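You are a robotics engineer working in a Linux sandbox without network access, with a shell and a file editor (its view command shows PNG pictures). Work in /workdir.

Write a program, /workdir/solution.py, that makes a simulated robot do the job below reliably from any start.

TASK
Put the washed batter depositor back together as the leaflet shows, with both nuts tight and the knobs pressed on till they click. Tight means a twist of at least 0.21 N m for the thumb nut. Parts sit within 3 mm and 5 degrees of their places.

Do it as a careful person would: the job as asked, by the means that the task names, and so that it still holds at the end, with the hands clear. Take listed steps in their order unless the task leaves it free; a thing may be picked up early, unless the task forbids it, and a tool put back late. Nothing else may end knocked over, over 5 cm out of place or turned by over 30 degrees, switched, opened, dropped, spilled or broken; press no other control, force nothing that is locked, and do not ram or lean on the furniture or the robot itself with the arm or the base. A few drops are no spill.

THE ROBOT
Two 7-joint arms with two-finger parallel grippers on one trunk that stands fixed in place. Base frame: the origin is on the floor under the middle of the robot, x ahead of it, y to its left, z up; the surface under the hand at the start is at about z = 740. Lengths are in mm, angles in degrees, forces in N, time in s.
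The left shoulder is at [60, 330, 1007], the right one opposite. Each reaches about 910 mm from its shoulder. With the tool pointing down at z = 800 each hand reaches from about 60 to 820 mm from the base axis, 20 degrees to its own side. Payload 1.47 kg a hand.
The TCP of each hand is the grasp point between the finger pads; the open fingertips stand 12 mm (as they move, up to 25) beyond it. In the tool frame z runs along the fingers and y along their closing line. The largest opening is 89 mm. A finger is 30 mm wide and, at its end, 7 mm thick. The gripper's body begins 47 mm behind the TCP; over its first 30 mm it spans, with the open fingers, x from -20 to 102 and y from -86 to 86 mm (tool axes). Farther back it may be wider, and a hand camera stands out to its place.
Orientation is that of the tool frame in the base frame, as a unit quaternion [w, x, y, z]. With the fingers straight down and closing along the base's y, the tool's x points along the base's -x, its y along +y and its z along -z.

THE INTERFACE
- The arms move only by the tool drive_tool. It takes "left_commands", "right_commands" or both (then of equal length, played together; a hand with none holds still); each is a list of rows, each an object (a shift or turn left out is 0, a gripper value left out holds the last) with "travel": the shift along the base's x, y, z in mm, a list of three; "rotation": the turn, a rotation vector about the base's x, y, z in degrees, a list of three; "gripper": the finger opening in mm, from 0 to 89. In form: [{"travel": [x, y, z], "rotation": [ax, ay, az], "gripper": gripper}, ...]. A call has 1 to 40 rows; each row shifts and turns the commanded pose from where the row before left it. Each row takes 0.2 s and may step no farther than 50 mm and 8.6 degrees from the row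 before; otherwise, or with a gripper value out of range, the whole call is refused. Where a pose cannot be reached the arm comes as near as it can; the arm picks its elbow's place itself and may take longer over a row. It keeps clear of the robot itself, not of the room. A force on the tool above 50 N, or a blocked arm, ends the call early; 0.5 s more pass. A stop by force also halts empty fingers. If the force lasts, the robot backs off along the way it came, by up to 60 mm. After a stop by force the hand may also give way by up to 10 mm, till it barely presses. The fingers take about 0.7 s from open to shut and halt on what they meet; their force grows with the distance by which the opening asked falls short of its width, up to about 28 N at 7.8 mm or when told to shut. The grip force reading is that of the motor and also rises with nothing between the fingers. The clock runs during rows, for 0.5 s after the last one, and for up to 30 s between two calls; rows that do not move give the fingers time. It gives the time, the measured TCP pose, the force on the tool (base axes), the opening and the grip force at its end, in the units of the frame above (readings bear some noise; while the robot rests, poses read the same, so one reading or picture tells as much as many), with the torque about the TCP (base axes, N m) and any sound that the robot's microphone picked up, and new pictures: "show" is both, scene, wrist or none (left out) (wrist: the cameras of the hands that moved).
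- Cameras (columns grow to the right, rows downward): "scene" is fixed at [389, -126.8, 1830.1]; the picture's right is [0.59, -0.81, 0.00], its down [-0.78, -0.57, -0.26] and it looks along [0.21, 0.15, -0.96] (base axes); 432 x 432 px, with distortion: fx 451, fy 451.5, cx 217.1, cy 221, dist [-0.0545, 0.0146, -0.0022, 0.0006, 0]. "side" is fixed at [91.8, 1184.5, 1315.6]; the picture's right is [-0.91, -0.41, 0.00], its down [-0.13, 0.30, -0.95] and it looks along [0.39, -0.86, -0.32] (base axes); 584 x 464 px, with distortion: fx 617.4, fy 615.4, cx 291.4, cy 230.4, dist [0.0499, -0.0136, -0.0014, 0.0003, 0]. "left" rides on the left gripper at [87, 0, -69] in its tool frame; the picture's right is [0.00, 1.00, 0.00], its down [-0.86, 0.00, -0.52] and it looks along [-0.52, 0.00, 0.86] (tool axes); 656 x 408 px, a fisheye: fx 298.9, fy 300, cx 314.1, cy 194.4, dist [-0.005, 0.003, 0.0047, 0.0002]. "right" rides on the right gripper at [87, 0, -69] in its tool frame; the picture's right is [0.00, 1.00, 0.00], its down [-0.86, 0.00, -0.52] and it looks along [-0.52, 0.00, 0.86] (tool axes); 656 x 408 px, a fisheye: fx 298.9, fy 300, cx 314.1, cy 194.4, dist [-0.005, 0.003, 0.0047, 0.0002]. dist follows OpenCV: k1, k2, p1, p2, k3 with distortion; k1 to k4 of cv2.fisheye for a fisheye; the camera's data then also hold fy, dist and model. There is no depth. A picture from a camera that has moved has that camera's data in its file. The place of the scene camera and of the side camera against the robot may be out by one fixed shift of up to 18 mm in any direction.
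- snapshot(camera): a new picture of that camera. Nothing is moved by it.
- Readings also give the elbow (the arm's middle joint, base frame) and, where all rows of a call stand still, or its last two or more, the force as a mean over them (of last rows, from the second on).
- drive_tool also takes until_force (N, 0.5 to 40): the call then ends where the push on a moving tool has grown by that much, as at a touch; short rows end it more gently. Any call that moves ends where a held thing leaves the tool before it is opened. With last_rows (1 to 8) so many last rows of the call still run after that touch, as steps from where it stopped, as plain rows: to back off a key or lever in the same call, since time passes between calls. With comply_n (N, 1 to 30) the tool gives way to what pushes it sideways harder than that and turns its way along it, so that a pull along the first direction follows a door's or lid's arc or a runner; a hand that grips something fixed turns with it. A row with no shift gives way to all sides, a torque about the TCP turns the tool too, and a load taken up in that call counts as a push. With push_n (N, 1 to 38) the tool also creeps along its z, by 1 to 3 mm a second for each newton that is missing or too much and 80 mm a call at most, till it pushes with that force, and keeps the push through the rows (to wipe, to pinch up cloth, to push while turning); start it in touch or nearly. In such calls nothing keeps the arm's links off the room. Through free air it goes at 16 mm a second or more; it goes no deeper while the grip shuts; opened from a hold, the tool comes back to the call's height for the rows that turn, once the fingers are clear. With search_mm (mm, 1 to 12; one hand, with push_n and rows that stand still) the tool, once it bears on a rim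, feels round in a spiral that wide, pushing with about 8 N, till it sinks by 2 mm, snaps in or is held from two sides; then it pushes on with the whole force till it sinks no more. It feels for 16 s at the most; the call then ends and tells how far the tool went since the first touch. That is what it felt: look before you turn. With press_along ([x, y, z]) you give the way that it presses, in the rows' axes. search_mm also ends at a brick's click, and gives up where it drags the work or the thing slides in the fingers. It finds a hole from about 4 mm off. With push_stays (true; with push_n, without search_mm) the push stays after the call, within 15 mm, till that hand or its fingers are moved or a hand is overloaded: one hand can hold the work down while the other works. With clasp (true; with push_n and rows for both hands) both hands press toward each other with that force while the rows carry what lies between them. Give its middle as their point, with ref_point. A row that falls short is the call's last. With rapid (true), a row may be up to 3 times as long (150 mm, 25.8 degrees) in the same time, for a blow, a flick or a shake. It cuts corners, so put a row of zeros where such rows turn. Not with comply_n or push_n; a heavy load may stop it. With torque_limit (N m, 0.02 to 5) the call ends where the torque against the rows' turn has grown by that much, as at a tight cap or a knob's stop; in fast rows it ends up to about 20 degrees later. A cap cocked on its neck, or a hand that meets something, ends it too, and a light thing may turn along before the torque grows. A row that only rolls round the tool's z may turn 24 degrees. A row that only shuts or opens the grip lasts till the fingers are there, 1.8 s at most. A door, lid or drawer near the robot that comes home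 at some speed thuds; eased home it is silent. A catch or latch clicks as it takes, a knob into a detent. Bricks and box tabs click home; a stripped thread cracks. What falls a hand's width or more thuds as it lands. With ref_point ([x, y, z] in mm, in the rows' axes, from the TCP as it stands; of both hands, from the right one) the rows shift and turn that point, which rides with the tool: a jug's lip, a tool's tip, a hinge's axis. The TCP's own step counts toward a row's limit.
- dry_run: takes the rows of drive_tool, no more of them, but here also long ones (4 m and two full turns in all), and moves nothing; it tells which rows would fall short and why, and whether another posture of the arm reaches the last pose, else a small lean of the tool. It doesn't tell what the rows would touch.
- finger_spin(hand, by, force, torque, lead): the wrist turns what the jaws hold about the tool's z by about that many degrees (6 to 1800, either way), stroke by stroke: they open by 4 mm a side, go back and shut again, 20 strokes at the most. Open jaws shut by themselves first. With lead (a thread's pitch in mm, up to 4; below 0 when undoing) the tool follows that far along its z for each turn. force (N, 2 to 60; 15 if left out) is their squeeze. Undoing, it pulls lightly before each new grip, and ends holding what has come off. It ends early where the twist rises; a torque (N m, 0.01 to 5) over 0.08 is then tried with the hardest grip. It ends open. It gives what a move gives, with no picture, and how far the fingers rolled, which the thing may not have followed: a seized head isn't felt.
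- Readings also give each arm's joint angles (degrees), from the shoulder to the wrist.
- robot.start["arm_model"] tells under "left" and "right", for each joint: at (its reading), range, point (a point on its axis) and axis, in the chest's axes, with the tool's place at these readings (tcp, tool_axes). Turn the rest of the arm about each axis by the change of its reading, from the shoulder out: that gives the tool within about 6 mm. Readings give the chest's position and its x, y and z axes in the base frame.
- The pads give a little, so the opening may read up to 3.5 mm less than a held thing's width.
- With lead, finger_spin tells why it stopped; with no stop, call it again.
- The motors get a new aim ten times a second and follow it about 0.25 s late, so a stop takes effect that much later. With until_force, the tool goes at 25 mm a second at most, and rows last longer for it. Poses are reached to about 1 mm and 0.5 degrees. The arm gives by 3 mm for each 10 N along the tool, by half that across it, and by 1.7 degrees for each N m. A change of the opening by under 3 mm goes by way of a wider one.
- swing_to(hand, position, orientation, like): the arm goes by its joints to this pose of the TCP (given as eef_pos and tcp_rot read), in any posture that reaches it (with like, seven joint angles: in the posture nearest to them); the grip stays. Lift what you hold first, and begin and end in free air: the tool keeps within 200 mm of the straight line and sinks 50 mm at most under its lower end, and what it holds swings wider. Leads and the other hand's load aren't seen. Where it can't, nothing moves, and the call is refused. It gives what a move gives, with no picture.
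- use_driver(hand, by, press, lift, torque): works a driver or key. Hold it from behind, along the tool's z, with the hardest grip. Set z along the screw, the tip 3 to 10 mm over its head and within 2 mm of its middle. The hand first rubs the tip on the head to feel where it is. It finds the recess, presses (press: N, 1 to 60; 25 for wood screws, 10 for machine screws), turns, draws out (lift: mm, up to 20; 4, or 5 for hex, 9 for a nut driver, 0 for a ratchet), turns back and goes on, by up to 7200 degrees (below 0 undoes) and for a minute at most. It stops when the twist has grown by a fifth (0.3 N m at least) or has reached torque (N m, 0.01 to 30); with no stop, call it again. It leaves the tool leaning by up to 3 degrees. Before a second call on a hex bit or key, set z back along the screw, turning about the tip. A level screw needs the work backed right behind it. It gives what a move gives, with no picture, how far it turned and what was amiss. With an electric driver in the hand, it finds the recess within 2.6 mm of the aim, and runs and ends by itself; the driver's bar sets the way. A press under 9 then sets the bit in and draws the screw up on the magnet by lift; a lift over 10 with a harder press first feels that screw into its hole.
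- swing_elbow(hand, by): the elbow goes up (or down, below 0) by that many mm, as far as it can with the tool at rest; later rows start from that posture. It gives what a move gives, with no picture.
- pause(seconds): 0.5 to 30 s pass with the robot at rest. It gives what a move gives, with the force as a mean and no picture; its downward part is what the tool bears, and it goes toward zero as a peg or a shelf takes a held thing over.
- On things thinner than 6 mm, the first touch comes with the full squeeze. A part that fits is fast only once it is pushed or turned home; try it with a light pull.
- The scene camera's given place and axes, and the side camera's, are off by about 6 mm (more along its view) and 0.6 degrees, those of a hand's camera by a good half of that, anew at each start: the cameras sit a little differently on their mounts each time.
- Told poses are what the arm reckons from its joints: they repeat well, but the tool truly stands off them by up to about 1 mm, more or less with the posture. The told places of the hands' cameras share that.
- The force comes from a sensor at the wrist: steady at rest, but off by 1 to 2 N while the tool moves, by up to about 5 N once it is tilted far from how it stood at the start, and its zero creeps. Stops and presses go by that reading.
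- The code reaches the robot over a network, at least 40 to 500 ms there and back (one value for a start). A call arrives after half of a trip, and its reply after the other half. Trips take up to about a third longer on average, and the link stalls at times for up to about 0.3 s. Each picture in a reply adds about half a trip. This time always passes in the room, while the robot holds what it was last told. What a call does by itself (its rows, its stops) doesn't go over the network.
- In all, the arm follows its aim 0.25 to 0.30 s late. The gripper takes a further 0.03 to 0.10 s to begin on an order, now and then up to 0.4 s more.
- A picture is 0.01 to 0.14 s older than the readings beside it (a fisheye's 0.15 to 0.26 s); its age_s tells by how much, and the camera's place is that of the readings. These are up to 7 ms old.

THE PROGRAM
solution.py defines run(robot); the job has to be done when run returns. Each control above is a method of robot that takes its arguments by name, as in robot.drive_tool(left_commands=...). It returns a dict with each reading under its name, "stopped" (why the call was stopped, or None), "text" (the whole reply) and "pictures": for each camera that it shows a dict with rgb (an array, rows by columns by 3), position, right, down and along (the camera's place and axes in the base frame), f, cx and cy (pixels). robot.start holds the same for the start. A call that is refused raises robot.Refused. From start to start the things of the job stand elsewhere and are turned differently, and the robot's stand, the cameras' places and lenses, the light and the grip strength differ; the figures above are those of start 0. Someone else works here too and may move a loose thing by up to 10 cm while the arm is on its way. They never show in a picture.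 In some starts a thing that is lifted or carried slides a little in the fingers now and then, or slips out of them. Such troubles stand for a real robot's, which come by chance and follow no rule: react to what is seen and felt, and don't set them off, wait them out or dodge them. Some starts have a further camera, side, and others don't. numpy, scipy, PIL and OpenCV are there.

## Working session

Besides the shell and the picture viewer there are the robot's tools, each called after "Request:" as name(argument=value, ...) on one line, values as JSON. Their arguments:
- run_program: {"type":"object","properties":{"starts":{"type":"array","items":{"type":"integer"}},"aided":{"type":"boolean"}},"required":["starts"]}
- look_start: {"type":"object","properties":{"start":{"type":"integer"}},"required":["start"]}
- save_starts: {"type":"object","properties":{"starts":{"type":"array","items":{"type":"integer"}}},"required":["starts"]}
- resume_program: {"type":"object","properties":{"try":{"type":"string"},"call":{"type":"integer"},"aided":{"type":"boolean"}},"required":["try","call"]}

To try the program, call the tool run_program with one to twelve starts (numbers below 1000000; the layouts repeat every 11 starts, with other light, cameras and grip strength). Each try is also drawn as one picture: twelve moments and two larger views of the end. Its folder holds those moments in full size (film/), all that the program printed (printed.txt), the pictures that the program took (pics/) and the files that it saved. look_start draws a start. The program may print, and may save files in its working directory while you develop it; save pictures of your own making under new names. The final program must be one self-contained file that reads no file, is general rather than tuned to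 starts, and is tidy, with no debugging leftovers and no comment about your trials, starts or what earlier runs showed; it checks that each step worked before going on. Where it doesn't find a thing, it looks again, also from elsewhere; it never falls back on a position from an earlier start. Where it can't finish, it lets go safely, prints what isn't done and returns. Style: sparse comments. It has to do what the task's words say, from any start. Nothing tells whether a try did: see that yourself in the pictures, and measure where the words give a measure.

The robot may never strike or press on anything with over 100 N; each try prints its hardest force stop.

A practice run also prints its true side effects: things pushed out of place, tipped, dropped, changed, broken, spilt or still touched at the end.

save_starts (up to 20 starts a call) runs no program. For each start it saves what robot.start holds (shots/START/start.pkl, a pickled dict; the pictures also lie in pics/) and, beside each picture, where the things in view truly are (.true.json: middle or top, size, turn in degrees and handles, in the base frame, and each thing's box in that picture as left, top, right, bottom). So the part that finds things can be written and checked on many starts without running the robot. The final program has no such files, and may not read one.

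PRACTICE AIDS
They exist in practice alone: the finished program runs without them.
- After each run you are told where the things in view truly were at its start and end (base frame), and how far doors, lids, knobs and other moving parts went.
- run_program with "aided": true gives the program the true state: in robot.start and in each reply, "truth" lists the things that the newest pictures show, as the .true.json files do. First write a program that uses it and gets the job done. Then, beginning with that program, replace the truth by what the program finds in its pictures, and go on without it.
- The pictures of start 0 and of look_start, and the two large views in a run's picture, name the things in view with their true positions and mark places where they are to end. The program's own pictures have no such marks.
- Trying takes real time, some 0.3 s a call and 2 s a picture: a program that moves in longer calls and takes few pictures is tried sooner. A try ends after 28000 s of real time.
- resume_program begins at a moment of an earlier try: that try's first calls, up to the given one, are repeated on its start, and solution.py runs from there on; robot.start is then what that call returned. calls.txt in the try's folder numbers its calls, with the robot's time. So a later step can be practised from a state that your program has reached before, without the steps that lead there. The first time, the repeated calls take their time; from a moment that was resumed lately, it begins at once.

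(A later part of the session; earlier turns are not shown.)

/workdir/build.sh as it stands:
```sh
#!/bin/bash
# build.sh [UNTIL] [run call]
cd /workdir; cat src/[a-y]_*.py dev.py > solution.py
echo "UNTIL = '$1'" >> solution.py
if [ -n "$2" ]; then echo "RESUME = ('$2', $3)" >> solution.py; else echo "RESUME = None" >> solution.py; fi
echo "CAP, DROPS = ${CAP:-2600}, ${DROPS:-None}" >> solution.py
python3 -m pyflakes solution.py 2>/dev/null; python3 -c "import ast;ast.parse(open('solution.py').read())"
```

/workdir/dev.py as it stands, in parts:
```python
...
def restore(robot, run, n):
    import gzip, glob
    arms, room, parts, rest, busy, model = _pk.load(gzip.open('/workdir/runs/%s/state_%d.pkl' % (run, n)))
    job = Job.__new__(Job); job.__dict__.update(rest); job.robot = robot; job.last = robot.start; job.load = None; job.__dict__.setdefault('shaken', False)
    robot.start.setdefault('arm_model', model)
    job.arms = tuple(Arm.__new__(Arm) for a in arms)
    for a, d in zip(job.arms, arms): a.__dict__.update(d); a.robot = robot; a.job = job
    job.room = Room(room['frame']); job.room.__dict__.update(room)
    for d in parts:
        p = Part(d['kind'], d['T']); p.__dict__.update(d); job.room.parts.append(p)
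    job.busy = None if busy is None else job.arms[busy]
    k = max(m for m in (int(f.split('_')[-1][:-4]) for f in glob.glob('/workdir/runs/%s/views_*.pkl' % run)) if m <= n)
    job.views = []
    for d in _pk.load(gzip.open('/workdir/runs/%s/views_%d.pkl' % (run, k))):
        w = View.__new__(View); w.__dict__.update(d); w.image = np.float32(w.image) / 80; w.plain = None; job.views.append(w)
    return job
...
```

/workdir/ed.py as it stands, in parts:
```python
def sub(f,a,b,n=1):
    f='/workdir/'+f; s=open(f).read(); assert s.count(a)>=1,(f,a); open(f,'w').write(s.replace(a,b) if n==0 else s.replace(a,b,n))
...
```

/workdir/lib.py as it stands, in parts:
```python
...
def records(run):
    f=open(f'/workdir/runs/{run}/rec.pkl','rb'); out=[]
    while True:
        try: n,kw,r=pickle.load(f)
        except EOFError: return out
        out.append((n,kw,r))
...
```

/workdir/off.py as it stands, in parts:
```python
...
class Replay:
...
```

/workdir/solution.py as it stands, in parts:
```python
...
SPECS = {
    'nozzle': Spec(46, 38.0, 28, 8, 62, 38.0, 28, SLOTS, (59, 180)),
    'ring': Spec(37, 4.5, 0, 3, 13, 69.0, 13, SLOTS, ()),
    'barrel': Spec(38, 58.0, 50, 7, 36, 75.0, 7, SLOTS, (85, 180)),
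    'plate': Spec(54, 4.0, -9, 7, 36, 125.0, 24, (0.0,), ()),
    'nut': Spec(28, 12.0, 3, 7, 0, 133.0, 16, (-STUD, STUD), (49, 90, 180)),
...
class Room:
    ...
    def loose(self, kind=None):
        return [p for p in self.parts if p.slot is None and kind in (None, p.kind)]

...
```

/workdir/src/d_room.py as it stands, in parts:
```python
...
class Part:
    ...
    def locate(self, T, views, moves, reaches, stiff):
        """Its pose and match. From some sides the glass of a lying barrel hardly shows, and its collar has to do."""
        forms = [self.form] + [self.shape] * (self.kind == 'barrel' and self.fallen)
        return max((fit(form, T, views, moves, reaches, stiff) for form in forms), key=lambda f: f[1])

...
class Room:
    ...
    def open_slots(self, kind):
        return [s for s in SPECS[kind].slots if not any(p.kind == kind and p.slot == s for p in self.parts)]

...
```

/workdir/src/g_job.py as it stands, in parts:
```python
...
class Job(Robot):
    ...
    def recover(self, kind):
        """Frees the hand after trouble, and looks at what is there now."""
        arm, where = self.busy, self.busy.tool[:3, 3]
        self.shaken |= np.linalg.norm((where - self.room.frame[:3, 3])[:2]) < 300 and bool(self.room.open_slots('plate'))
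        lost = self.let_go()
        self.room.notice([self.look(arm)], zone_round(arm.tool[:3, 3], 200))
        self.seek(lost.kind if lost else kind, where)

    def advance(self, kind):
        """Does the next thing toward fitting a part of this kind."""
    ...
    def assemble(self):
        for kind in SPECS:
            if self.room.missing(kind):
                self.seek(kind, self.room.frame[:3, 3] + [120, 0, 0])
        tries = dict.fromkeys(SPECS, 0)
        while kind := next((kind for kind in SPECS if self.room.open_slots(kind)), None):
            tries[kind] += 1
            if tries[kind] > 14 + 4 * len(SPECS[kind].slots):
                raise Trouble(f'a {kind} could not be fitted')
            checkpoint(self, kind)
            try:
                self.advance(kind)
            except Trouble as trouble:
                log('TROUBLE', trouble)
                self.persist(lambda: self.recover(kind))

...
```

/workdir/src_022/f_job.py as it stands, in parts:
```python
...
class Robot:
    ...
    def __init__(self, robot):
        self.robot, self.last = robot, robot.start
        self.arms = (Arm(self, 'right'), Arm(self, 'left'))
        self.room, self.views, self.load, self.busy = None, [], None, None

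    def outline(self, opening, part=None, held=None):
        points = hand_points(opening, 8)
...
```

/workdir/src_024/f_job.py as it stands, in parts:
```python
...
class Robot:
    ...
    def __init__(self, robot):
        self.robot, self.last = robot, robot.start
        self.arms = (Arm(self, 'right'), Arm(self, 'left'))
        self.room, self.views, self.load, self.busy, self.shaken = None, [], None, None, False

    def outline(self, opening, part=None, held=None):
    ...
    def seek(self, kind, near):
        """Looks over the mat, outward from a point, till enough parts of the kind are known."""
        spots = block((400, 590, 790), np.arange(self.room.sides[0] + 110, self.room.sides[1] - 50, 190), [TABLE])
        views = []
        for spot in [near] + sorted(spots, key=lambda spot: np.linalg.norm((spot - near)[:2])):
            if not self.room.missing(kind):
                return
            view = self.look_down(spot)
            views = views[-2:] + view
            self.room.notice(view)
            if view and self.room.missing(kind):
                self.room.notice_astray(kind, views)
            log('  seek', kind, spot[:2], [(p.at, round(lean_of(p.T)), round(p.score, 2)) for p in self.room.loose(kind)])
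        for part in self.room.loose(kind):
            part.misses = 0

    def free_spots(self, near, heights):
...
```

View /workdir/v/p.png

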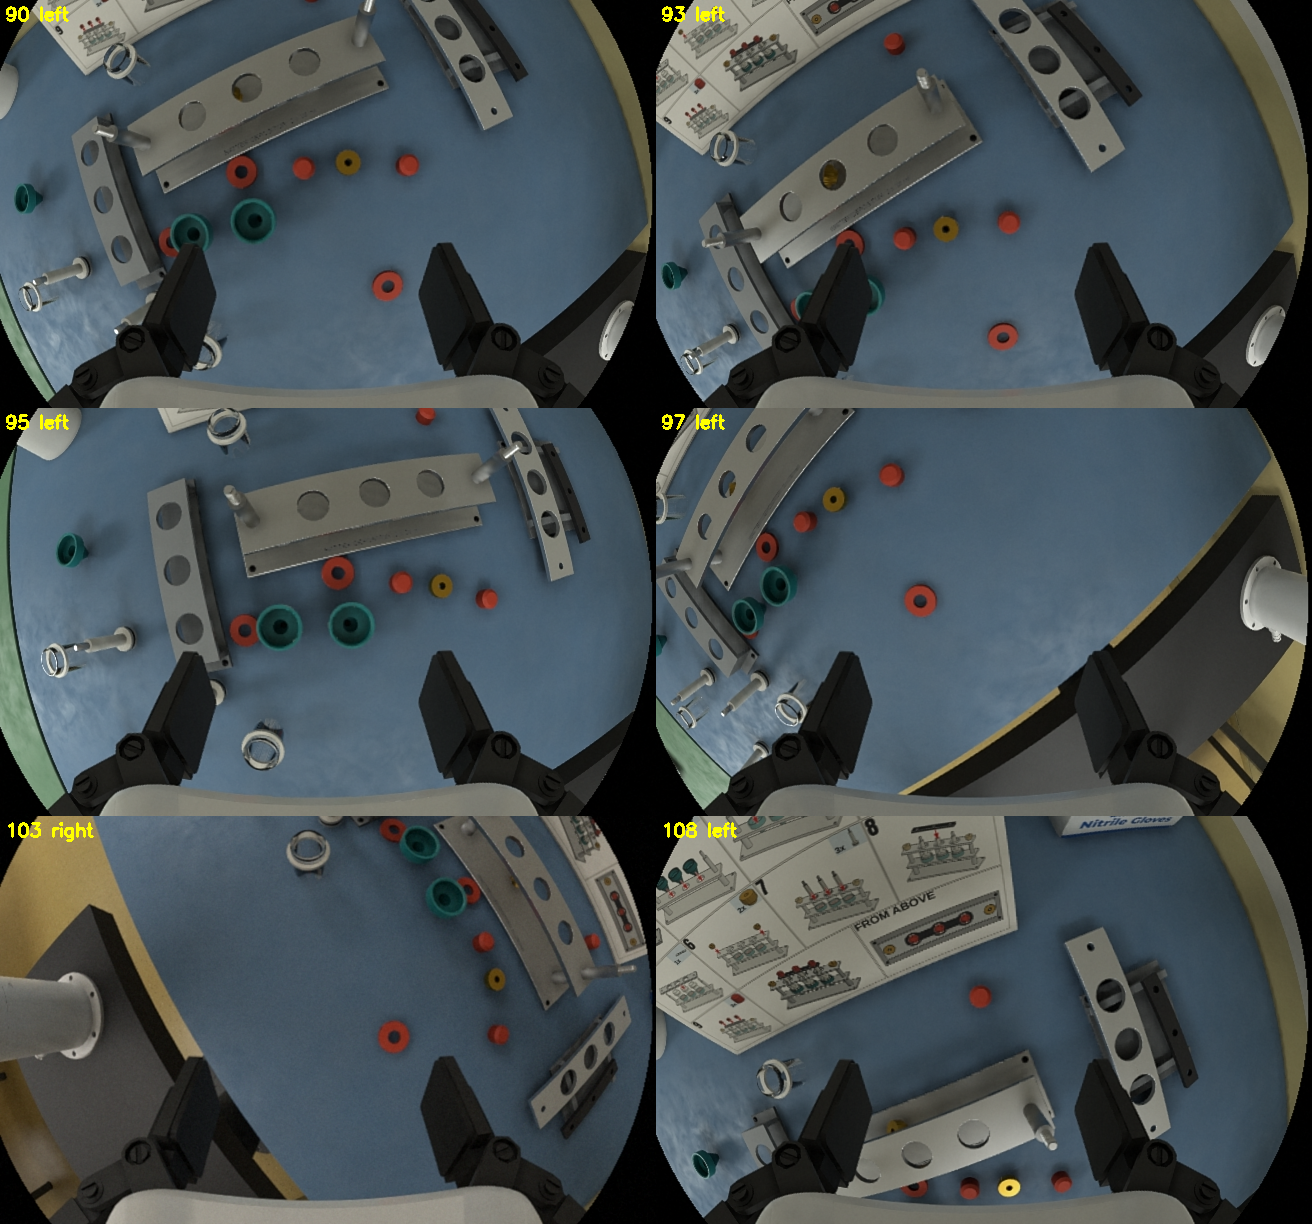

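```bash
cd /workdir && python3 - <<'E'
from ed import *
sub('src/f_job.py','''        self.room, self.views, self.load, self.busy, self.shaken = None, [], None, None, False
''','''        self.room, self.views, self.load, self.busy = None, [], None, None
        self.shaken, self.vain_searches = False, 0
''')
sub('src/f_job.py','''        for part in self.room.loose(kind):
            part.misses = 0
''','''        self.vain_searches += 1
        for part in self.room.loose(kind):
            part.misses = 0
''')
sub('src/g_job.py','''            if tries[kind] > 14 + 4 * len(SPECS[kind].slots):''','''            if tries[kind] > 14 + 4 * len(SPECS[kind].slots) or self.vain_searches > 6:''')
sub('dev.py',"job.__dict__.setdefault('shaken', False)","job.__dict__.setdefault('shaken', False); job.__dict__.setdefault('vain_searches', 0)")
E
./build.sh none; cp -r src src_025; tail -3 solution.py
```

```text
UNTIL = 'none'
RESUME = None
CAP, DROPS = 2600, None
```

Request:
run_program(starts=[79,80,81,82,83,84,85,86,87,89], aided=true)

```text
start 79: the program ran to its end; ended at 526 s after 253 calls; force stops 0; side effects: none; picture: runs/025_start79/film.png
truly, at the start (base frame, mm): nozzle middle [753.0, 189.0, 762.0], turned 102.0 degrees; seal ring middle [378.0, 209.0, 743.0], turned -127.0 degrees; barrel middle [699.0, 382.0, 772.0], turned -135.0 degrees; piston middle [549.0, 554.0, 792.0], turned 26.0 degrees; nozzle middle [783.0, 89.0, 762.0], turned -153.0 degrees; seal ring middle [498.0, -107.0, 743.0], turned 9.0 degrees; barrel middle [547.0, 385.0, 772.0], turned -10.0 degrees; piston middle [530.0, 485.0, 792.0], turned -10.0 degrees; nozzle middle [663.0, 471.0, 762.0], turned 110.0 degrees; seal ring middle [580.0, -43.0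, 743.0], turned -78.0 degrees; barrel middle [564.0, 197.0, 772.0], turned 93.0 degrees; piston middle [805.0, 357.0, 792.0], turned 85.0 degrees; clamp plate middle [678.0, -192.0, 760.0], turned 0.0 degrees; push bar middle [661.0, -259.0, 760.0], turned 3.0 degrees; knob middle [603.0, 102.0, 750.0], turned 70.0 degrees; knob middle [538.0, -301.0, 750.0], turned 52.0 degrees
truly, at the end (base frame, mm): nozzle middle [678.0, 69.0, 800.0], turned -33.0 degrees; seal ring middle [678.0, 131.0, 812.0], turned 121.0 degrees; barrel middle [699.0, 382.0, 772.0], turned -135.0 degrees; piston middle [549.0, 554.0, 792.0], turned 26.0 degrees; nozzle middle [678.0, 7.0, 800.0], turned 125.0 degrees; seal ring middle [678.0, 8.0, 812.0], turned 48.0 degrees; barrel middle [547.0, 385.0, 772.0], turned -10.0 degrees; piston middle [530.0, 485.0, 792.0], turned -10.0 degrees; nozzle middle [678.0, 131.0, 800.0], turned 103.0 degrees; seal ring middle [678.0, 70.0, 812.0], turned -71.0 degrees; barrel middle [564.0, 197.0, 772.0], turned 93.0 degrees; piston middle [805.0, 357.0, 792.0], turned 85.0 degrees; clamp plate middle [678.0, -192.0, 760.0], turned 0.0 degrees; push bar middle [661.0, -259.0, 760.0], turned 3.0 degrees; knob middle [420.0, -2.0, 750.0], turned -57.0 degrees; knob middle [538.0, -301.0, 750.0], turned 52.0 degrees
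~~~~~~~~~~~~~~~~~~~~~~~~~~~~~~~~
TypeError: can't multiply sequence by non-int of type 'numpy.bool'

start 80: the program ran to its end; ended at 542 s after 275 calls; force stops 0; side effects: none; picture: runs/025_start80/film.png
truly, at the start (base frame, mm): nozzle middle [578.0, -95.0, 768.0], turned 97.0 degrees; seal ring middle [513.0, -103.0, 743.0], turned 115.0 degrees; barrel middle [683.0, 338.0, 772.0], turned 109.0 degrees; piston middle [417.0, -39.0, 792.0], turned -130.0 degrees; nozzle middle [795.0, 53.0, 762.0], turned -32.0 degrees; seal ring middle [508.0, -405.0, 743.0], turned 140.0 degrees; barrel middle [620.0, 202.0, 772.0], turned 176.0 degrees; piston middle [402.0, 183.0, 792.0], turned 89.0 degrees; nozzle middle [747.0, 218.0, 762.0], turned 160.0 degrees; seal ring middle [593.0, -101.0, 743.0], turned 180.0 degrees; barrel middle [475.0, 114.0, 772.0], turned 138.0 degrees; piston middle [860.0, 248.0, 792.0], turned 113.0 degrees; clamp plate middle [678.0, -392.0, 760.0], turned 0.0 degrees; push bar middle [654.0, -462.0, 760.0], turned 7.0 degrees; knob middle [568.0, 13.0, 750.0], turned -173.0 degrees; knob middle [588.0, -316.0, 750.0], turned -19.0 degrees
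truly, at the end (base frame, mm): nozzle middle [678.0, -192.0, 800.0], turned 164.0 degrees; seal ring middle [679.0, -192.0, 812.0], turned -23.0 degrees; barrel middle [683.0, 338.0, 772.0], turned 109.0 degrees; piston middle [417.0, -39.0, 792.0], turned -130.0 degrees; nozzle middle [678.0, -131.0, 800.0], turned -69.0 degrees; seal ring middle [678.0, -130.0, 812.0], turned 47.0 degrees; barrel middle [620.0, 202.0, 772.0], turned 176.0 degrees; piston middle [402.0, 183.0, 792.0], turned 89.0 degrees; nozzle middle [678.0, -69.0, 800.0], turned 93.0 degrees; seal ring middle [678.0, -68.0, 812.0], turned 150.0 degrees; barrel middle [475.0, 114.0, 772.0], turned 138.0 degrees; piston middle [860.0, 248.0, 792.0], turned 113.0 degrees; clamp plate middle [678.0, -392.0, 760.0], turned 0.0 degrees; push bar middle [654.0, -462.0, 760.0], turned 7.0 degrees; knob middle [568.0, 13.0, 750.0], turned -173.0 degrees; knob middle [588.0, -316.0, 750.0], turned -19.0 degrees
~~~~~~~~~~~~~~~~~~~~~~~~~~~~~~~~
TypeError: can't multiply sequence by non-int of type 'numpy.bool'

start 81: the program ran to its end; ended at 696 s after 336 calls; force stops 0; side effects: none; picture: runs/025_start81/film.png
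truly, at the start (base frame, mm): nozzle middle [486.0, 3.0, 762.0], turned 80.0 degrees; seal ring middle [491.0, -183.0, 743.0], turned -8.0 degrees; barrel middle [506.0, 99.0, 772.0], turned -45.0 degrees; piston middle [809.0, 269.0, 792.0], turned -174.0 degrees; nozzle middle [526.0, 338.0, 762.0], turned 178.0 degrees; seal ring middle [464.0, 181.0, 743.0], turned 2.0 degrees; barrel middle [737.0, 316.0, 772.0], turned 157.0 degrees; piston middle [732.0, 397.0, 792.0], turned -72.0 degrees; nozzle middle [735.0, 119.0, 762.0], turned -141.0 degrees; seal ring middle [437.0, 254.0, 743.0], turned -102.0 degrees; barrel middle [628.0, 304.0, 772.0], turned -91.0 degrees; piston middle [523.0, 402.0, 792.0], turned -2.0 degrees; clamp plate middle [678.0, -292.0, 760.0], turned 0.0 degrees; push bar middle [702.0, -358.0, 760.0], turned 2.0 degrees; knob middle [634.0, -206.0, 750.0], turned 84.0 degrees; knob middle [777.0, -149.0, 750.0], turned 52.0 degrees
truly, at the end (base frame, mm): nozzle middle [678.0, -92.0, 800.0], turned 25.0 degrees; seal ring middle [678.0, -92.0, 812.0], turned -92.0 degrees; barrel middle [506.0, 99.0, 772.0], turned -45.0 degrees; piston middle [809.0, 269.0, 792.0], turned -174.0 degrees; nozzle middle [677.0, -30.0, 800.0], turned 58.0 degrees; seal ring middle [676.0, 32.0, 812.0], turned -31.0 degrees; barrel middle [737.0, 316.0, 772.0], turned 157.0 degrees; piston middle [732.0, 397.0, 792.0], turned -72.0 degrees; nozzle middle [677.0, 32.0, 800.0], turned 32.0 degrees; seal ring middle [677.0, -30.0, 812.0], turned 88.0 degrees; barrel middle [628.0, 304.0, 772.0], turned -91.0 degrees; piston middle [523.0, 402.0, 792.0], turned -2.0 degrees; clamp plate middle [678.0, -292.0, 760.0], turned 0.0 degrees; push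 bar middle [702.0, -358.0, 760.0], turned 2.0 degrees; knob middle [634.0, -206.0, 750.0], turned 84.0 degrees; knob middle [380.0, 80.0, 750.0], turned -34.0 degrees
~~~~~~~~~~~~~~~~~~~~~~~~~~~~~~~~
TypeError: can't multiply sequence by non-int of type 'numpy.bool'

start 82: the program ran to its end; ended at 450 s after 247 calls; force stops 0; side effects: none; picture: runs/025_start82/film.png
truly, at the start (base frame, mm): nozzle middle [615.0, 232.0, 762.0], turned 73.0 degrees; seal ring middle [788.0, 28.0, 743.0], turned -160.0 degrees; barrel middle [536.0, 135.0, 772.0], turned 66.0 degrees; piston middle [446.0, 245.0, 792.0], turned 101.0 degrees; nozzle middle [761.0, 104.0, 762.0], turned -167.0 degrees; seal ring middle [777.0, 265.0, 743.0], turned 145.0 degrees; barrel middle [537.0, 254.0, 772.0], turned 84.0 degrees; piston middle [652.0, 478.0, 792.0], turned -56.0 degrees; nozzle middle [754.0, 251.0, 762.0], turned 139.0 degrees; seal ring middle [568.0, 421.0, 743.0], turned -85.0 degrees; barrel middle [664.0, 616.0, 772.0], turned 91.0 degrees; piston middle [822.0, 410.0, 792.0], turned -31.0 degrees; clamp plate middle [678.0, -142.0, 760.0], turned 0.0 degrees; push bar middle [658.0, -207.0, 760.0], turned 1.0 degrees; knob middle [449.0, 149.0, 750.0], turned 175.0 degrees; knob middle [598.0, -64.0, 750.0], turned -50.0 degrees
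truly, at the end (base frame, mm): nozzle middle [679.0, 120.0, 800.0], turned -25.0 degrees; seal ring middle [678.0, 182.0, 812.0], turned 126.0 degrees; barrel middle [536.0, 135.0, 772.0], turned 66.0 degrees; piston middle [446.0, 245.0, 792.0], turned 101.0 degrees; nozzle middle [678.0, 58.0, 800.0], turned 103.0 degrees; seal ring middle [679.0, 58.0, 812.0], turned 62.0 degrees; barrel middle [537.0, 254.0, 772.0], turned 84.0 degrees; piston middle [652.0, 478.0, 792.0], turned -56.0 degrees; nozzle middle [679.0, 182.0, 800.0], turned -12.0 degrees; seal ring middle [679.0, 120.0, 812.0], turned -114.0 degrees; barrel middle [664.0, 616.0, 772.0], turned 91.0 degrees; piston middle [822.0, 410.0, 792.0], turned -31.0 degrees; clamp plate middle [678.0, -142.0, 760.0], turned 0.0 degrees; push bar middle [658.0, -207.0, 760.0], turned 1.0 degrees; knob middle [449.0, 149.0, 750.0], turned 175.0 degrees; knob middle [598.0, -64.0, 750.0], turned -50.0 degrees
~~~~~~~~~~~~~~~~~~~~~~~~~~~~~~~~
TypeError: can't multiply sequence by non-int of type 'numpy.bool'

start 83: the program ran to its end; ended at 513 s after 252 calls; force stops 0; side effects: none; picture: runs/025_start83/film.png
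truly, at the start (base frame, mm): nozzle middle [476.0, 123.0, 762.0], turned 135.0 degrees; seal ring middle [742.0, -88.0, 743.0], turned 90.0 degrees; barrel middle [775.0, 325.0, 772.0], turned 118.0 degrees; piston middle [695.0, 330.0, 792.0], turned -175.0 degrees; nozzle middle [566.0, -18.0, 762.0], turned 59.0 degrees; seal ring middle [583.0, 288.0, 743.0], turned 72.0 degrees; barrel middle [700.0, 395.0, 772.0], turned 99.0 degrees; piston middle [613.0, 482.0, 792.0], turned 148.0 degrees; nozzle middle [627.0, 360.0, 762.0], turned 111.0 degrees; seal ring middle [516.0, 225.0, 743.0], turned 89.0 degrees; barrel middle [835.0, 187.0, 772.0], turned -159.0 degrees; piston middle [481.0, 296.0, 792.0], turned 116.0 degrees; clamp plate middle [678.0, -292.0, 760.0], turned 0.0 degrees; push bar middle [678.0, -358.0, 760.0], turned -2.0 degrees; knob middle [778.0, -217.0, 750.0], turned 29.0 degrees; knob middle [828.0, -131.0, 750.0], turned -141.0 degrees
truly, at the end (base frame, mm): nozzle middle [678.0, 33.0, 800.0], turned 121.0 degrees; seal ring middle [678.0, -92.0, 812.0], turned 7.0 degrees; barrel middle [775.0, 325.0, 772.0], turned 118.0 degrees; piston middle [695.0, 330.0, 792.0], turned -175.0 degrees; nozzle middle [678.0, -91.0, 800.0], turned -1.0 degrees; seal ring middle [678.0, -29.0, 812.0], turned 101.0 degrees; barrel middle [700.0, 395.0, 772.0], turned 99.0 degrees; piston middle [613.0, 482.0, 792.0], turned 148.0 degrees; nozzle middle [679.0, -30.0, 800.0], turned 20.0 degrees; seal ring middle [679.0, 33.0, 812.0], turned -26.0 degrees; barrel middle [835.0, 187.0, 772.0], turned -159.0 degrees; piston middle [481.0, 296.0, 792.0], turned 116.0 degrees; clamp plate middle [678.0, -292.0, 760.0], turned 0.0 degrees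; push bar middle [678.0, -358.0, 760.0], turned -2.0 degrees; knob middle [778.0, -217.0, 750.0], turned 29.0 degrees; knob middle [828.0, -131.0, 750.0], turned -141.0 degrees
~~~~~~~~~~~~~~~~~~~~~~~~~~~~~~~~
TypeError: can't multiply sequence by non-int of type 'numpy.bool'

start 84: the program ran to its end; ended at 542 s after 246 calls; force stops 0; side effects: none; picture: runs/025_start84/film.png
truly, at the start (base frame, mm): nozzle middle [454.0, 30.0, 762.0], turned 110.0 degrees; seal ring middle [541.0, -89.0, 743.0], turned 19.0 degrees; barrel middle [520.0, 174.0, 772.0], turned 133.0 degrees; piston middle [564.0, 540.0, 792.0], turned 38.0 degrees; nozzle middle [599.0, 431.0, 762.0], turned 138.0 degrees; seal ring middle [584.0, 56.0, 743.0], turned 72.0 degrees; barrel middle [387.0, 133.0, 772.0], turned 26.0 degrees; piston middle [782.0, 203.0, 792.0], turned 133.0 degrees; nozzle middle [740.0, 74.0, 762.0], turned 152.0 degrees; seal ring middle [438.0, -134.0, 743.0], turned -40.0 degrees; barrel middle [754.0, 396.0, 772.0], turned -92.0 degrees; piston middle [692.0, 368.0, 792.0], turned 172.0 degrees; clamp plate middle [678.0, -192.0, 760.0], turned 0.0 degrees; push bar middle [677.0, -266.0, 760.0], turned -1.0 degrees; knob middle [791.0, -89.0, 750.0], turned -94.0 degrees; knob middle [470.0, -53.0, 750.0], turned -60.0 degrees
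truly, at the end (base frame, mm): nozzle middle [678.0, 70.0, 800.0], turned 95.0 degrees; seal ring middle [678.0, 70.0, 812.0], turned 6.0 degrees; barrel middle [520.0, 174.0, 772.0], turned 133.0 degrees; piston middle [564.0, 540.0, 792.0], turned 38.0 degrees; nozzle middle [678.0, 132.0, 800.0], turned 123.0 degrees; seal ring middle [678.0, 132.0, 812.0], turned 97.0 degrees; barrel middle [387.0, 133.0, 772.0], turned 26.0 degrees; piston middle [782.0, 203.0, 792.0], turned 133.0 degrees; nozzle middle [677.0, 8.0, 800.0], turned 54.0 degrees; seal ring middle [678.0, 8.0, 812.0], turned 52.0 degrees; barrel middle [754.0, 396.0, 772.0], turned -92.0 degrees; piston middle [692.0, 368.0, 792.0], turned 172.0 degrees; clamp plate middle [678.0, -192.0, 760.0], turned 0.0 degrees; push bar middle [677.0, -266.0, 760.0], turned -1.0 degrees; knob middle [791.0, -89.0, 750.0], turned -94.0 degrees; knob middle [470.0, -53.0, 750.0], turned -60.0 degrees
~~~~~~~~~~~~~~~~~~~~~~~~~~~~~~~~
TypeError: can't multiply sequence by non-int of type 'numpy.bool'

start 85: the program ran to its end; ended at 191 s after 77 calls; force stops 0; side effects: none; picture: runs/025_start85/film.png
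truly, at the start (base frame, mm): nozzle middle [523.0, 453.0, 762.0], turned 56.0 degrees; seal ring middle [760.0, 232.0, 743.0], turned -130.0 degrees; barrel middle [451.0, 228.0, 772.0], turned 71.0 degrees; piston middle [785.0, 418.0, 792.0], turned -121.0 degrees; nozzle middle [596.0, 138.0, 762.0], turned 176.0 degrees; seal ring middle [557.0, 203.0, 743.0], turned 118.0 degrees; barrel middle [763.0, 152.0, 772.0], turned -159.0 degrees; piston middle [667.0, 436.0, 792.0], turned 102.0 degrees; nozzle middle [546.0, 69.0, 762.0], turned 71.0 degrees; seal ring middle [568.0, -56.0, 743.0], turned 44.0 degrees; barrel middle [492.0, 361.0, 772.0], turned 48.0 degrees; piston middle [613.0, 549.0, 792.0], turned 5.0 degrees; clamp plate middle [677.0, -197.0, 760.0], turned -1.0 degrees; push bar middle [692.0, -271.0, 760.0], turned -2.0 degrees; knob middle [738.0, -116.0, 750.0], turned 53.0 degrees; knob middle [763.0, 80.0, 750.0], turned 150.0 degrees
truly, at the end (base frame, mm): nozzle middle [523.0, 453.0, 762.0], turned 56.0 degrees; seal ring middle [760.0, 232.0, 743.0], turned -130.0 degrees; barrel middle [451.0, 228.0, 772.0], turned 71.0 degrees; piston middle [785.0, 418.0, 792.0], turned -121.0 degrees; nozzle middle [596.0, 138.0, 762.0], turned 176.0 degrees; seal ring middle [557.0, 203.0, 743.0], turned 118.0 degrees; barrel middle [763.0, 152.0, 772.0], turned -159.0 degrees; piston middle [667.0, 436.0, 792.0], turned 102.0 degrees; nozzle middle [546.0, 69.0, 762.0], turned 71.0 degrees; seal ring middle [568.0, -56.0, 743.0], turned 44.0 degrees; barrel middle [492.0, 361.0, 772.0], turned 48.0 degrees; piston middle [613.0, 549.0, 792.0], turned 5.0 degrees; clamp plate middle [677.0, -197.0, 760.0], turned -1.0 degrees; push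 bar middle [692.0, -271.0, 760.0], turned -2.0 degrees; knob middle [738.0, -116.0, 750.0], turned 53.0 degrees; knob middle [763.0, 80.0, 750.0], turned 150.0 degrees
~~~~~~~~~~~~~~~~~~~~~~~~~~~~~~~~
TypeError: can't multiply sequence by non-int of type 'numpy.bool'

start 86: the program ran to its end; ended at 551 s after 263 calls; force stops 0; side effects: none; picture: runs/025_start86/film.png
truly, at the start (base frame, mm): nozzle middle [525.0, 83.0, 760.0], turned 42.0 degrees; seal ring middle [522.0, 366.0, 743.0], turned -40.0 degrees; barrel middle [479.0, 277.0, 772.0], turned -76.0 degrees; piston middle [761.0, 457.0, 792.0], turned 49.0 degrees; nozzle middle [536.0, 199.0, 762.0], turned 71.0 degrees; seal ring middle [784.0, 42.0, 743.0], turned 45.0 degrees; barrel middle [609.0, 536.0, 772.0], turned 141.0 degrees; piston middle [783.0, 343.0, 792.0], turned -40.0 degrees; nozzle middle [597.0, 417.0, 762.0], turned 118.0 degrees; seal ring middle [513.0, 108.0, 743.0], turned 29.0 degrees; barrel middle [685.0, 410.0, 772.0], turned -40.0 degrees; piston middle [730.0, 513.0, 792.0], turned -165.0 degrees; clamp plate middle [678.0, -192.0, 760.0], turned 0.0 degrees; push bar middle [678.0, -267.0, 760.0], turned -4.0 degrees; knob middle [588.0, 102.0, 750.0], turned 58.0 degrees; knob middle [594.0, 40.0, 750.0], turned -57.0 degrees
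truly, at the end (base frame, mm): nozzle middle [677.0, 8.0, 800.0], turned 19.0 degrees; seal ring middle [678.0, 8.0, 812.0], turned -18.0 degrees; barrel middle [479.0, 277.0, 772.0], turned -76.0 degrees; piston middle [761.0, 457.0, 792.0], turned 49.0 degrees; nozzle middle [677.0, 70.0, 800.0], turned 64.0 degrees; seal ring middle [678.0, 71.0, 812.0], turned -93.0 degrees; barrel middle [609.0, 536.0, 772.0], turned 141.0 degrees; piston middle [783.0, 343.0, 792.0], turned -40.0 degrees; nozzle middle [679.0, 132.0, 800.0], turned 94.0 degrees; seal ring middle [679.0, 133.0, 812.0], turned 30.0 degrees; barrel middle [685.0, 410.0, 772.0], turned -40.0 degrees; piston middle [730.0, 513.0, 792.0], turned -165.0 degrees; clamp plate middle [678.0, -192.0, 760.0], turned 0.0 degrees; push bar middle [678.0, -267.0, 760.0], turned -4.0 degrees; knob middle [588.0, 102.0, 750.0], turned 58.0 degrees; knob middle [594.0, 40.0, 750.0], turned -57.0 degrees
~~~~~~~~~~~~~~~~~~~~~~~~~~~~~~~~
TypeError: can't multiply sequence by non-int of type 'numpy.bool'

start 87: the program ran to its end; ended at 479 s after 250 calls; force stops 0; side effects: none; picture: runs/025_start87/film.png
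truly, at the start (base frame, mm): nozzle middle [734.0, 143.0, 762.0], turned -152.0 degrees; seal ring middle [782.0, 38.0, 743.0], turned 134.0 degrees; barrel middle [576.0, 379.0, 772.0], turned 151.0 degrees; piston middle [423.0, 240.0, 792.0], turned 72.0 degrees; nozzle middle [581.0, 213.0, 762.0], turned -159.0 degrees; seal ring middle [390.0, 371.0, 743.0], turned -40.0 degrees; barrel middle [708.0, 458.0, 772.0], turned 124.0 degrees; piston middle [847.0, 464.0, 792.0], turned 161.0 degrees; nozzle middle [492.0, 237.0, 762.0], turned -135.0 degrees; seal ring middle [505.0, -170.0, 743.0], turned -180.0 degrees; barrel middle [827.0, 214.0, 772.0], turned 35.0 degrees; piston middle [638.0, 499.0, 792.0], turned 82.0 degrees; clamp plate middle [678.0, -192.0, 760.0], turned 0.0 degrees; push bar middle [661.0, -268.0, 760.0], turned 7.0 degrees; knob middle [501.0, -269.0, 750.0], turned 47.0 degrees; knob middle [775.0, -95.0, 750.0], turned -142.0 degrees
truly, at the end (base frame, mm): nozzle middle [678.0, 8.0, 800.0], turned 134.0 degrees; seal ring middle [679.0, 71.0, 812.0], turned 8.0 degrees; barrel middle [576.0, 379.0, 772.0], turned 151.0 degrees; piston middle [423.0, 240.0, 792.0], turned 72.0 degrees; nozzle middle [679.0, 132.0, 800.0], turned -159.0 degrees; seal ring middle [679.0, 133.0, 812.0], turned -170.0 degrees; barrel middle [708.0, 458.0, 772.0], turned 124.0 degrees; piston middle [847.0, 464.0, 792.0], turned 161.0 degrees; nozzle middle [679.0, 70.0, 800.0], turned 166.0 degrees; seal ring middle [678.0, 9.0, 812.0], turned -133.0 degrees; barrel middle [827.0, 214.0, 772.0], turned 35.0 degrees; piston middle [638.0, 499.0, 792.0], turned 82.0 degrees; clamp plate middle [678.0, -192.0, 760.0], turned 0.0 degrees;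 push bar middle [661.0, -268.0, 760.0], turned 7.0 degrees; knob middle [501.0, -269.0, 750.0], turned 47.0 degrees; knob middle [775.0, -95.0, 750.0], turned -142.0 degrees
~~~~~~~~~~~~~~~~~~~~~~~~~~~~~~~~
TypeError: can't multiply sequence by non-int of type 'numpy.bool'

start 89: the program ran to its end; ended at 561 s after 297 calls; force stops 0; side effects: none; picture: runs/025_start89/film.png
truly, at the start (base frame, mm): nozzle middle [736.0, 509.0, 762.0], turned -55.0 degrees; seal ring middle [422.0, 70.0, 743.0], turned -41.0 degrees; barrel middle [808.0, 253.0, 772.0], turned -72.0 degrees; piston middle [514.0, 345.0, 792.0], turned -22.0 degrees; nozzle middle [557.0, 172.0, 762.0], turned -91.0 degrees; seal ring middle [614.0, 169.0, 743.0], turned 118.0 degrees; barrel middle [595.0, 559.0, 772.0], turned 148.0 degrees; piston middle [601.0, 452.0, 792.0], turned 102.0 degrees; nozzle middle [572.0, 243.0, 762.0], turned 39.0 degrees; seal ring middle [576.0, 288.0, 743.0], turned -164.0 degrees; barrel middle [449.0, 294.0, 772.0], turned 9.0 degrees; piston middle [445.0, 500.0, 792.0], turned -28.0 degrees; clamp plate middle [678.0, -142.0, 760.0], turned 0.0 degrees; push bar middle [660.0, -212.0, 760.0], turned 6.0 degrees; knob middle [593.0, 104.0, 750.0], turned -117.0 degrees; knob middle [542.0, -7.0, 750.0], turned -172.0 degrees
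truly, at the end (base frame, mm): nozzle middle [678.0, 58.0, 800.0], turned 132.0 degrees; seal ring middle [677.0, 59.0, 812.0], turned -55.0 degrees; barrel middle [808.0, 253.0, 772.0], turned -72.0 degrees; piston middle [514.0, 345.0, 792.0], turned -22.0 degrees; nozzle middle [677.0, 120.0, 800.0], turned -76.0 degrees; seal ring middle [677.0, 182.0, 812.0], turned -1.0 degrees; barrel middle [595.0, 559.0, 772.0], turned 148.0 degrees; piston middle [601.0, 452.0, 792.0], turned 102.0 degrees; nozzle middle [678.0, 182.0, 800.0], turned 39.0 degrees; seal ring middle [677.0, 120.0, 812.0], turned -6.0 degrees; barrel middle [449.0, 294.0, 772.0], turned 9.0 degrees; piston middle [445.0, 500.0, 792.0], turned -28.0 degrees; clamp plate middle [678.0, -142.0, 760.0], turned 0.0 degrees; push bar middle [660.0, -212.0, 760.0], turned 6.0 degrees; knob middle [593.0, 104.0, 750.0], turned -117.0 degrees; knob middle [542.0, -7.0, 750.0], turned -172.0 degrees
~~~~~~~~~~~~~~~~~~~~~~~~~~~~~~~~
TypeError: can't multiply sequence by non-int of type 'numpy.bool'
```

```bash
cd /workdir && python3 - <<'E'
from ed import *
sub('src/d_room.py','''        forms = [self.form] + [self.shape] * (self.kind == 'barrel' and self.fallen)
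''','''        forms = (self.form, self.shape) if self.kind == 'barrel' and self.fallen else (self.form,)
''')
E
cat > rp.py <<'E'
# rp.py RUN: replays every step of a recorded run from its checkpoint; reports crashes and where it diverges
from off import *
import traceback,lib
run=sys.argv[1]; ns=sorted(int(f.split('_')[-1][:-4]) for f in glob.glob(f'runs/{run}/state_*.pkl')); out=[]
lib.log=lambda *a: None
RR=records(run); import off; off.records=lambda r: RR
for n in ns:
    job=restore(Replay(run,n),run,n); kind=next((k for k in SPECS if job.room.open_slots(k)),None)
    try:
        try: job.advance(kind)
        except Trouble as t: job.recover(kind)
        out.append(f'{n}ok')
    except SystemExit as e: out.append(f'{n}~{str(e)[12:]}')
    except Trouble as t: out.append(f'{n}T')
    except Exception: print(n,traceback.format_exc()[-500:])
print(run,*out)
E
nproc; for r in 024_start70 024_start78 024_start74 024_start69; do timeout 560 python3 rp.py $r > /tmp/rp_$r.txt 2>&1 & done; wait; cat /tmp/rp_*.txt | cut -c1-900
```

```text
2
024_start69 71ok 95ok 122ok 148ok 179ok 208ok 226ok 249ok 274ok 301ok 325ok 349ok 375ok 381ok 393ok 395~417 415ok 417ok 438ok 461ok 477ok 490ok 495~503 511ok 513~519 526ok 528ok 541ok 543ok 556ok 558ok 571ok 573ok 586ok 588ok 601ok
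024_start70 66ok 87ok 107ok 131ok 163ok 190ok 213ok 242ok 268ok 286ok 314ok 347~358 372~380 395ok 420ok 443ok 461ok 493ok 517ok 553ok 574ok 603ok 628ok 647ok 671ok 699ok 721~728 742ok 754ok 783ok 805ok 833ok 854ok
024_start78 67ok 84ok 93ok 118ok 143ok 166ok 193ok 217ok 228ok 254ok 274ok 296ok 321ok 345ok 347ok 373~381 386ok 390~400 484ok 490~496 499ok 503~514 581ok 586~594 598ok 602ok 683ok 690~701 711ok 732ok 757ok 787ok 828ok 851ok 874ok 902ok 912ok 922ok 932ok 942ok 951ok 960ok 969ok 978ok 987ok 996ok 1005ok 1014ok 1043ok 1067ok 1092ok 1111~1118
```

```bash
cd /workdir && ./S 025 200 | grep -v '^==' | sed 's/TypeError.*//' | tr '\n' '|'; ./build.sh none; rm -rf src_025; cp -r src src_026
```

```text
||149:nozzle[it has moved] 199:nozzle[it has slid too far] 222:nozzle[it slipped from the fi] ||||||||
```

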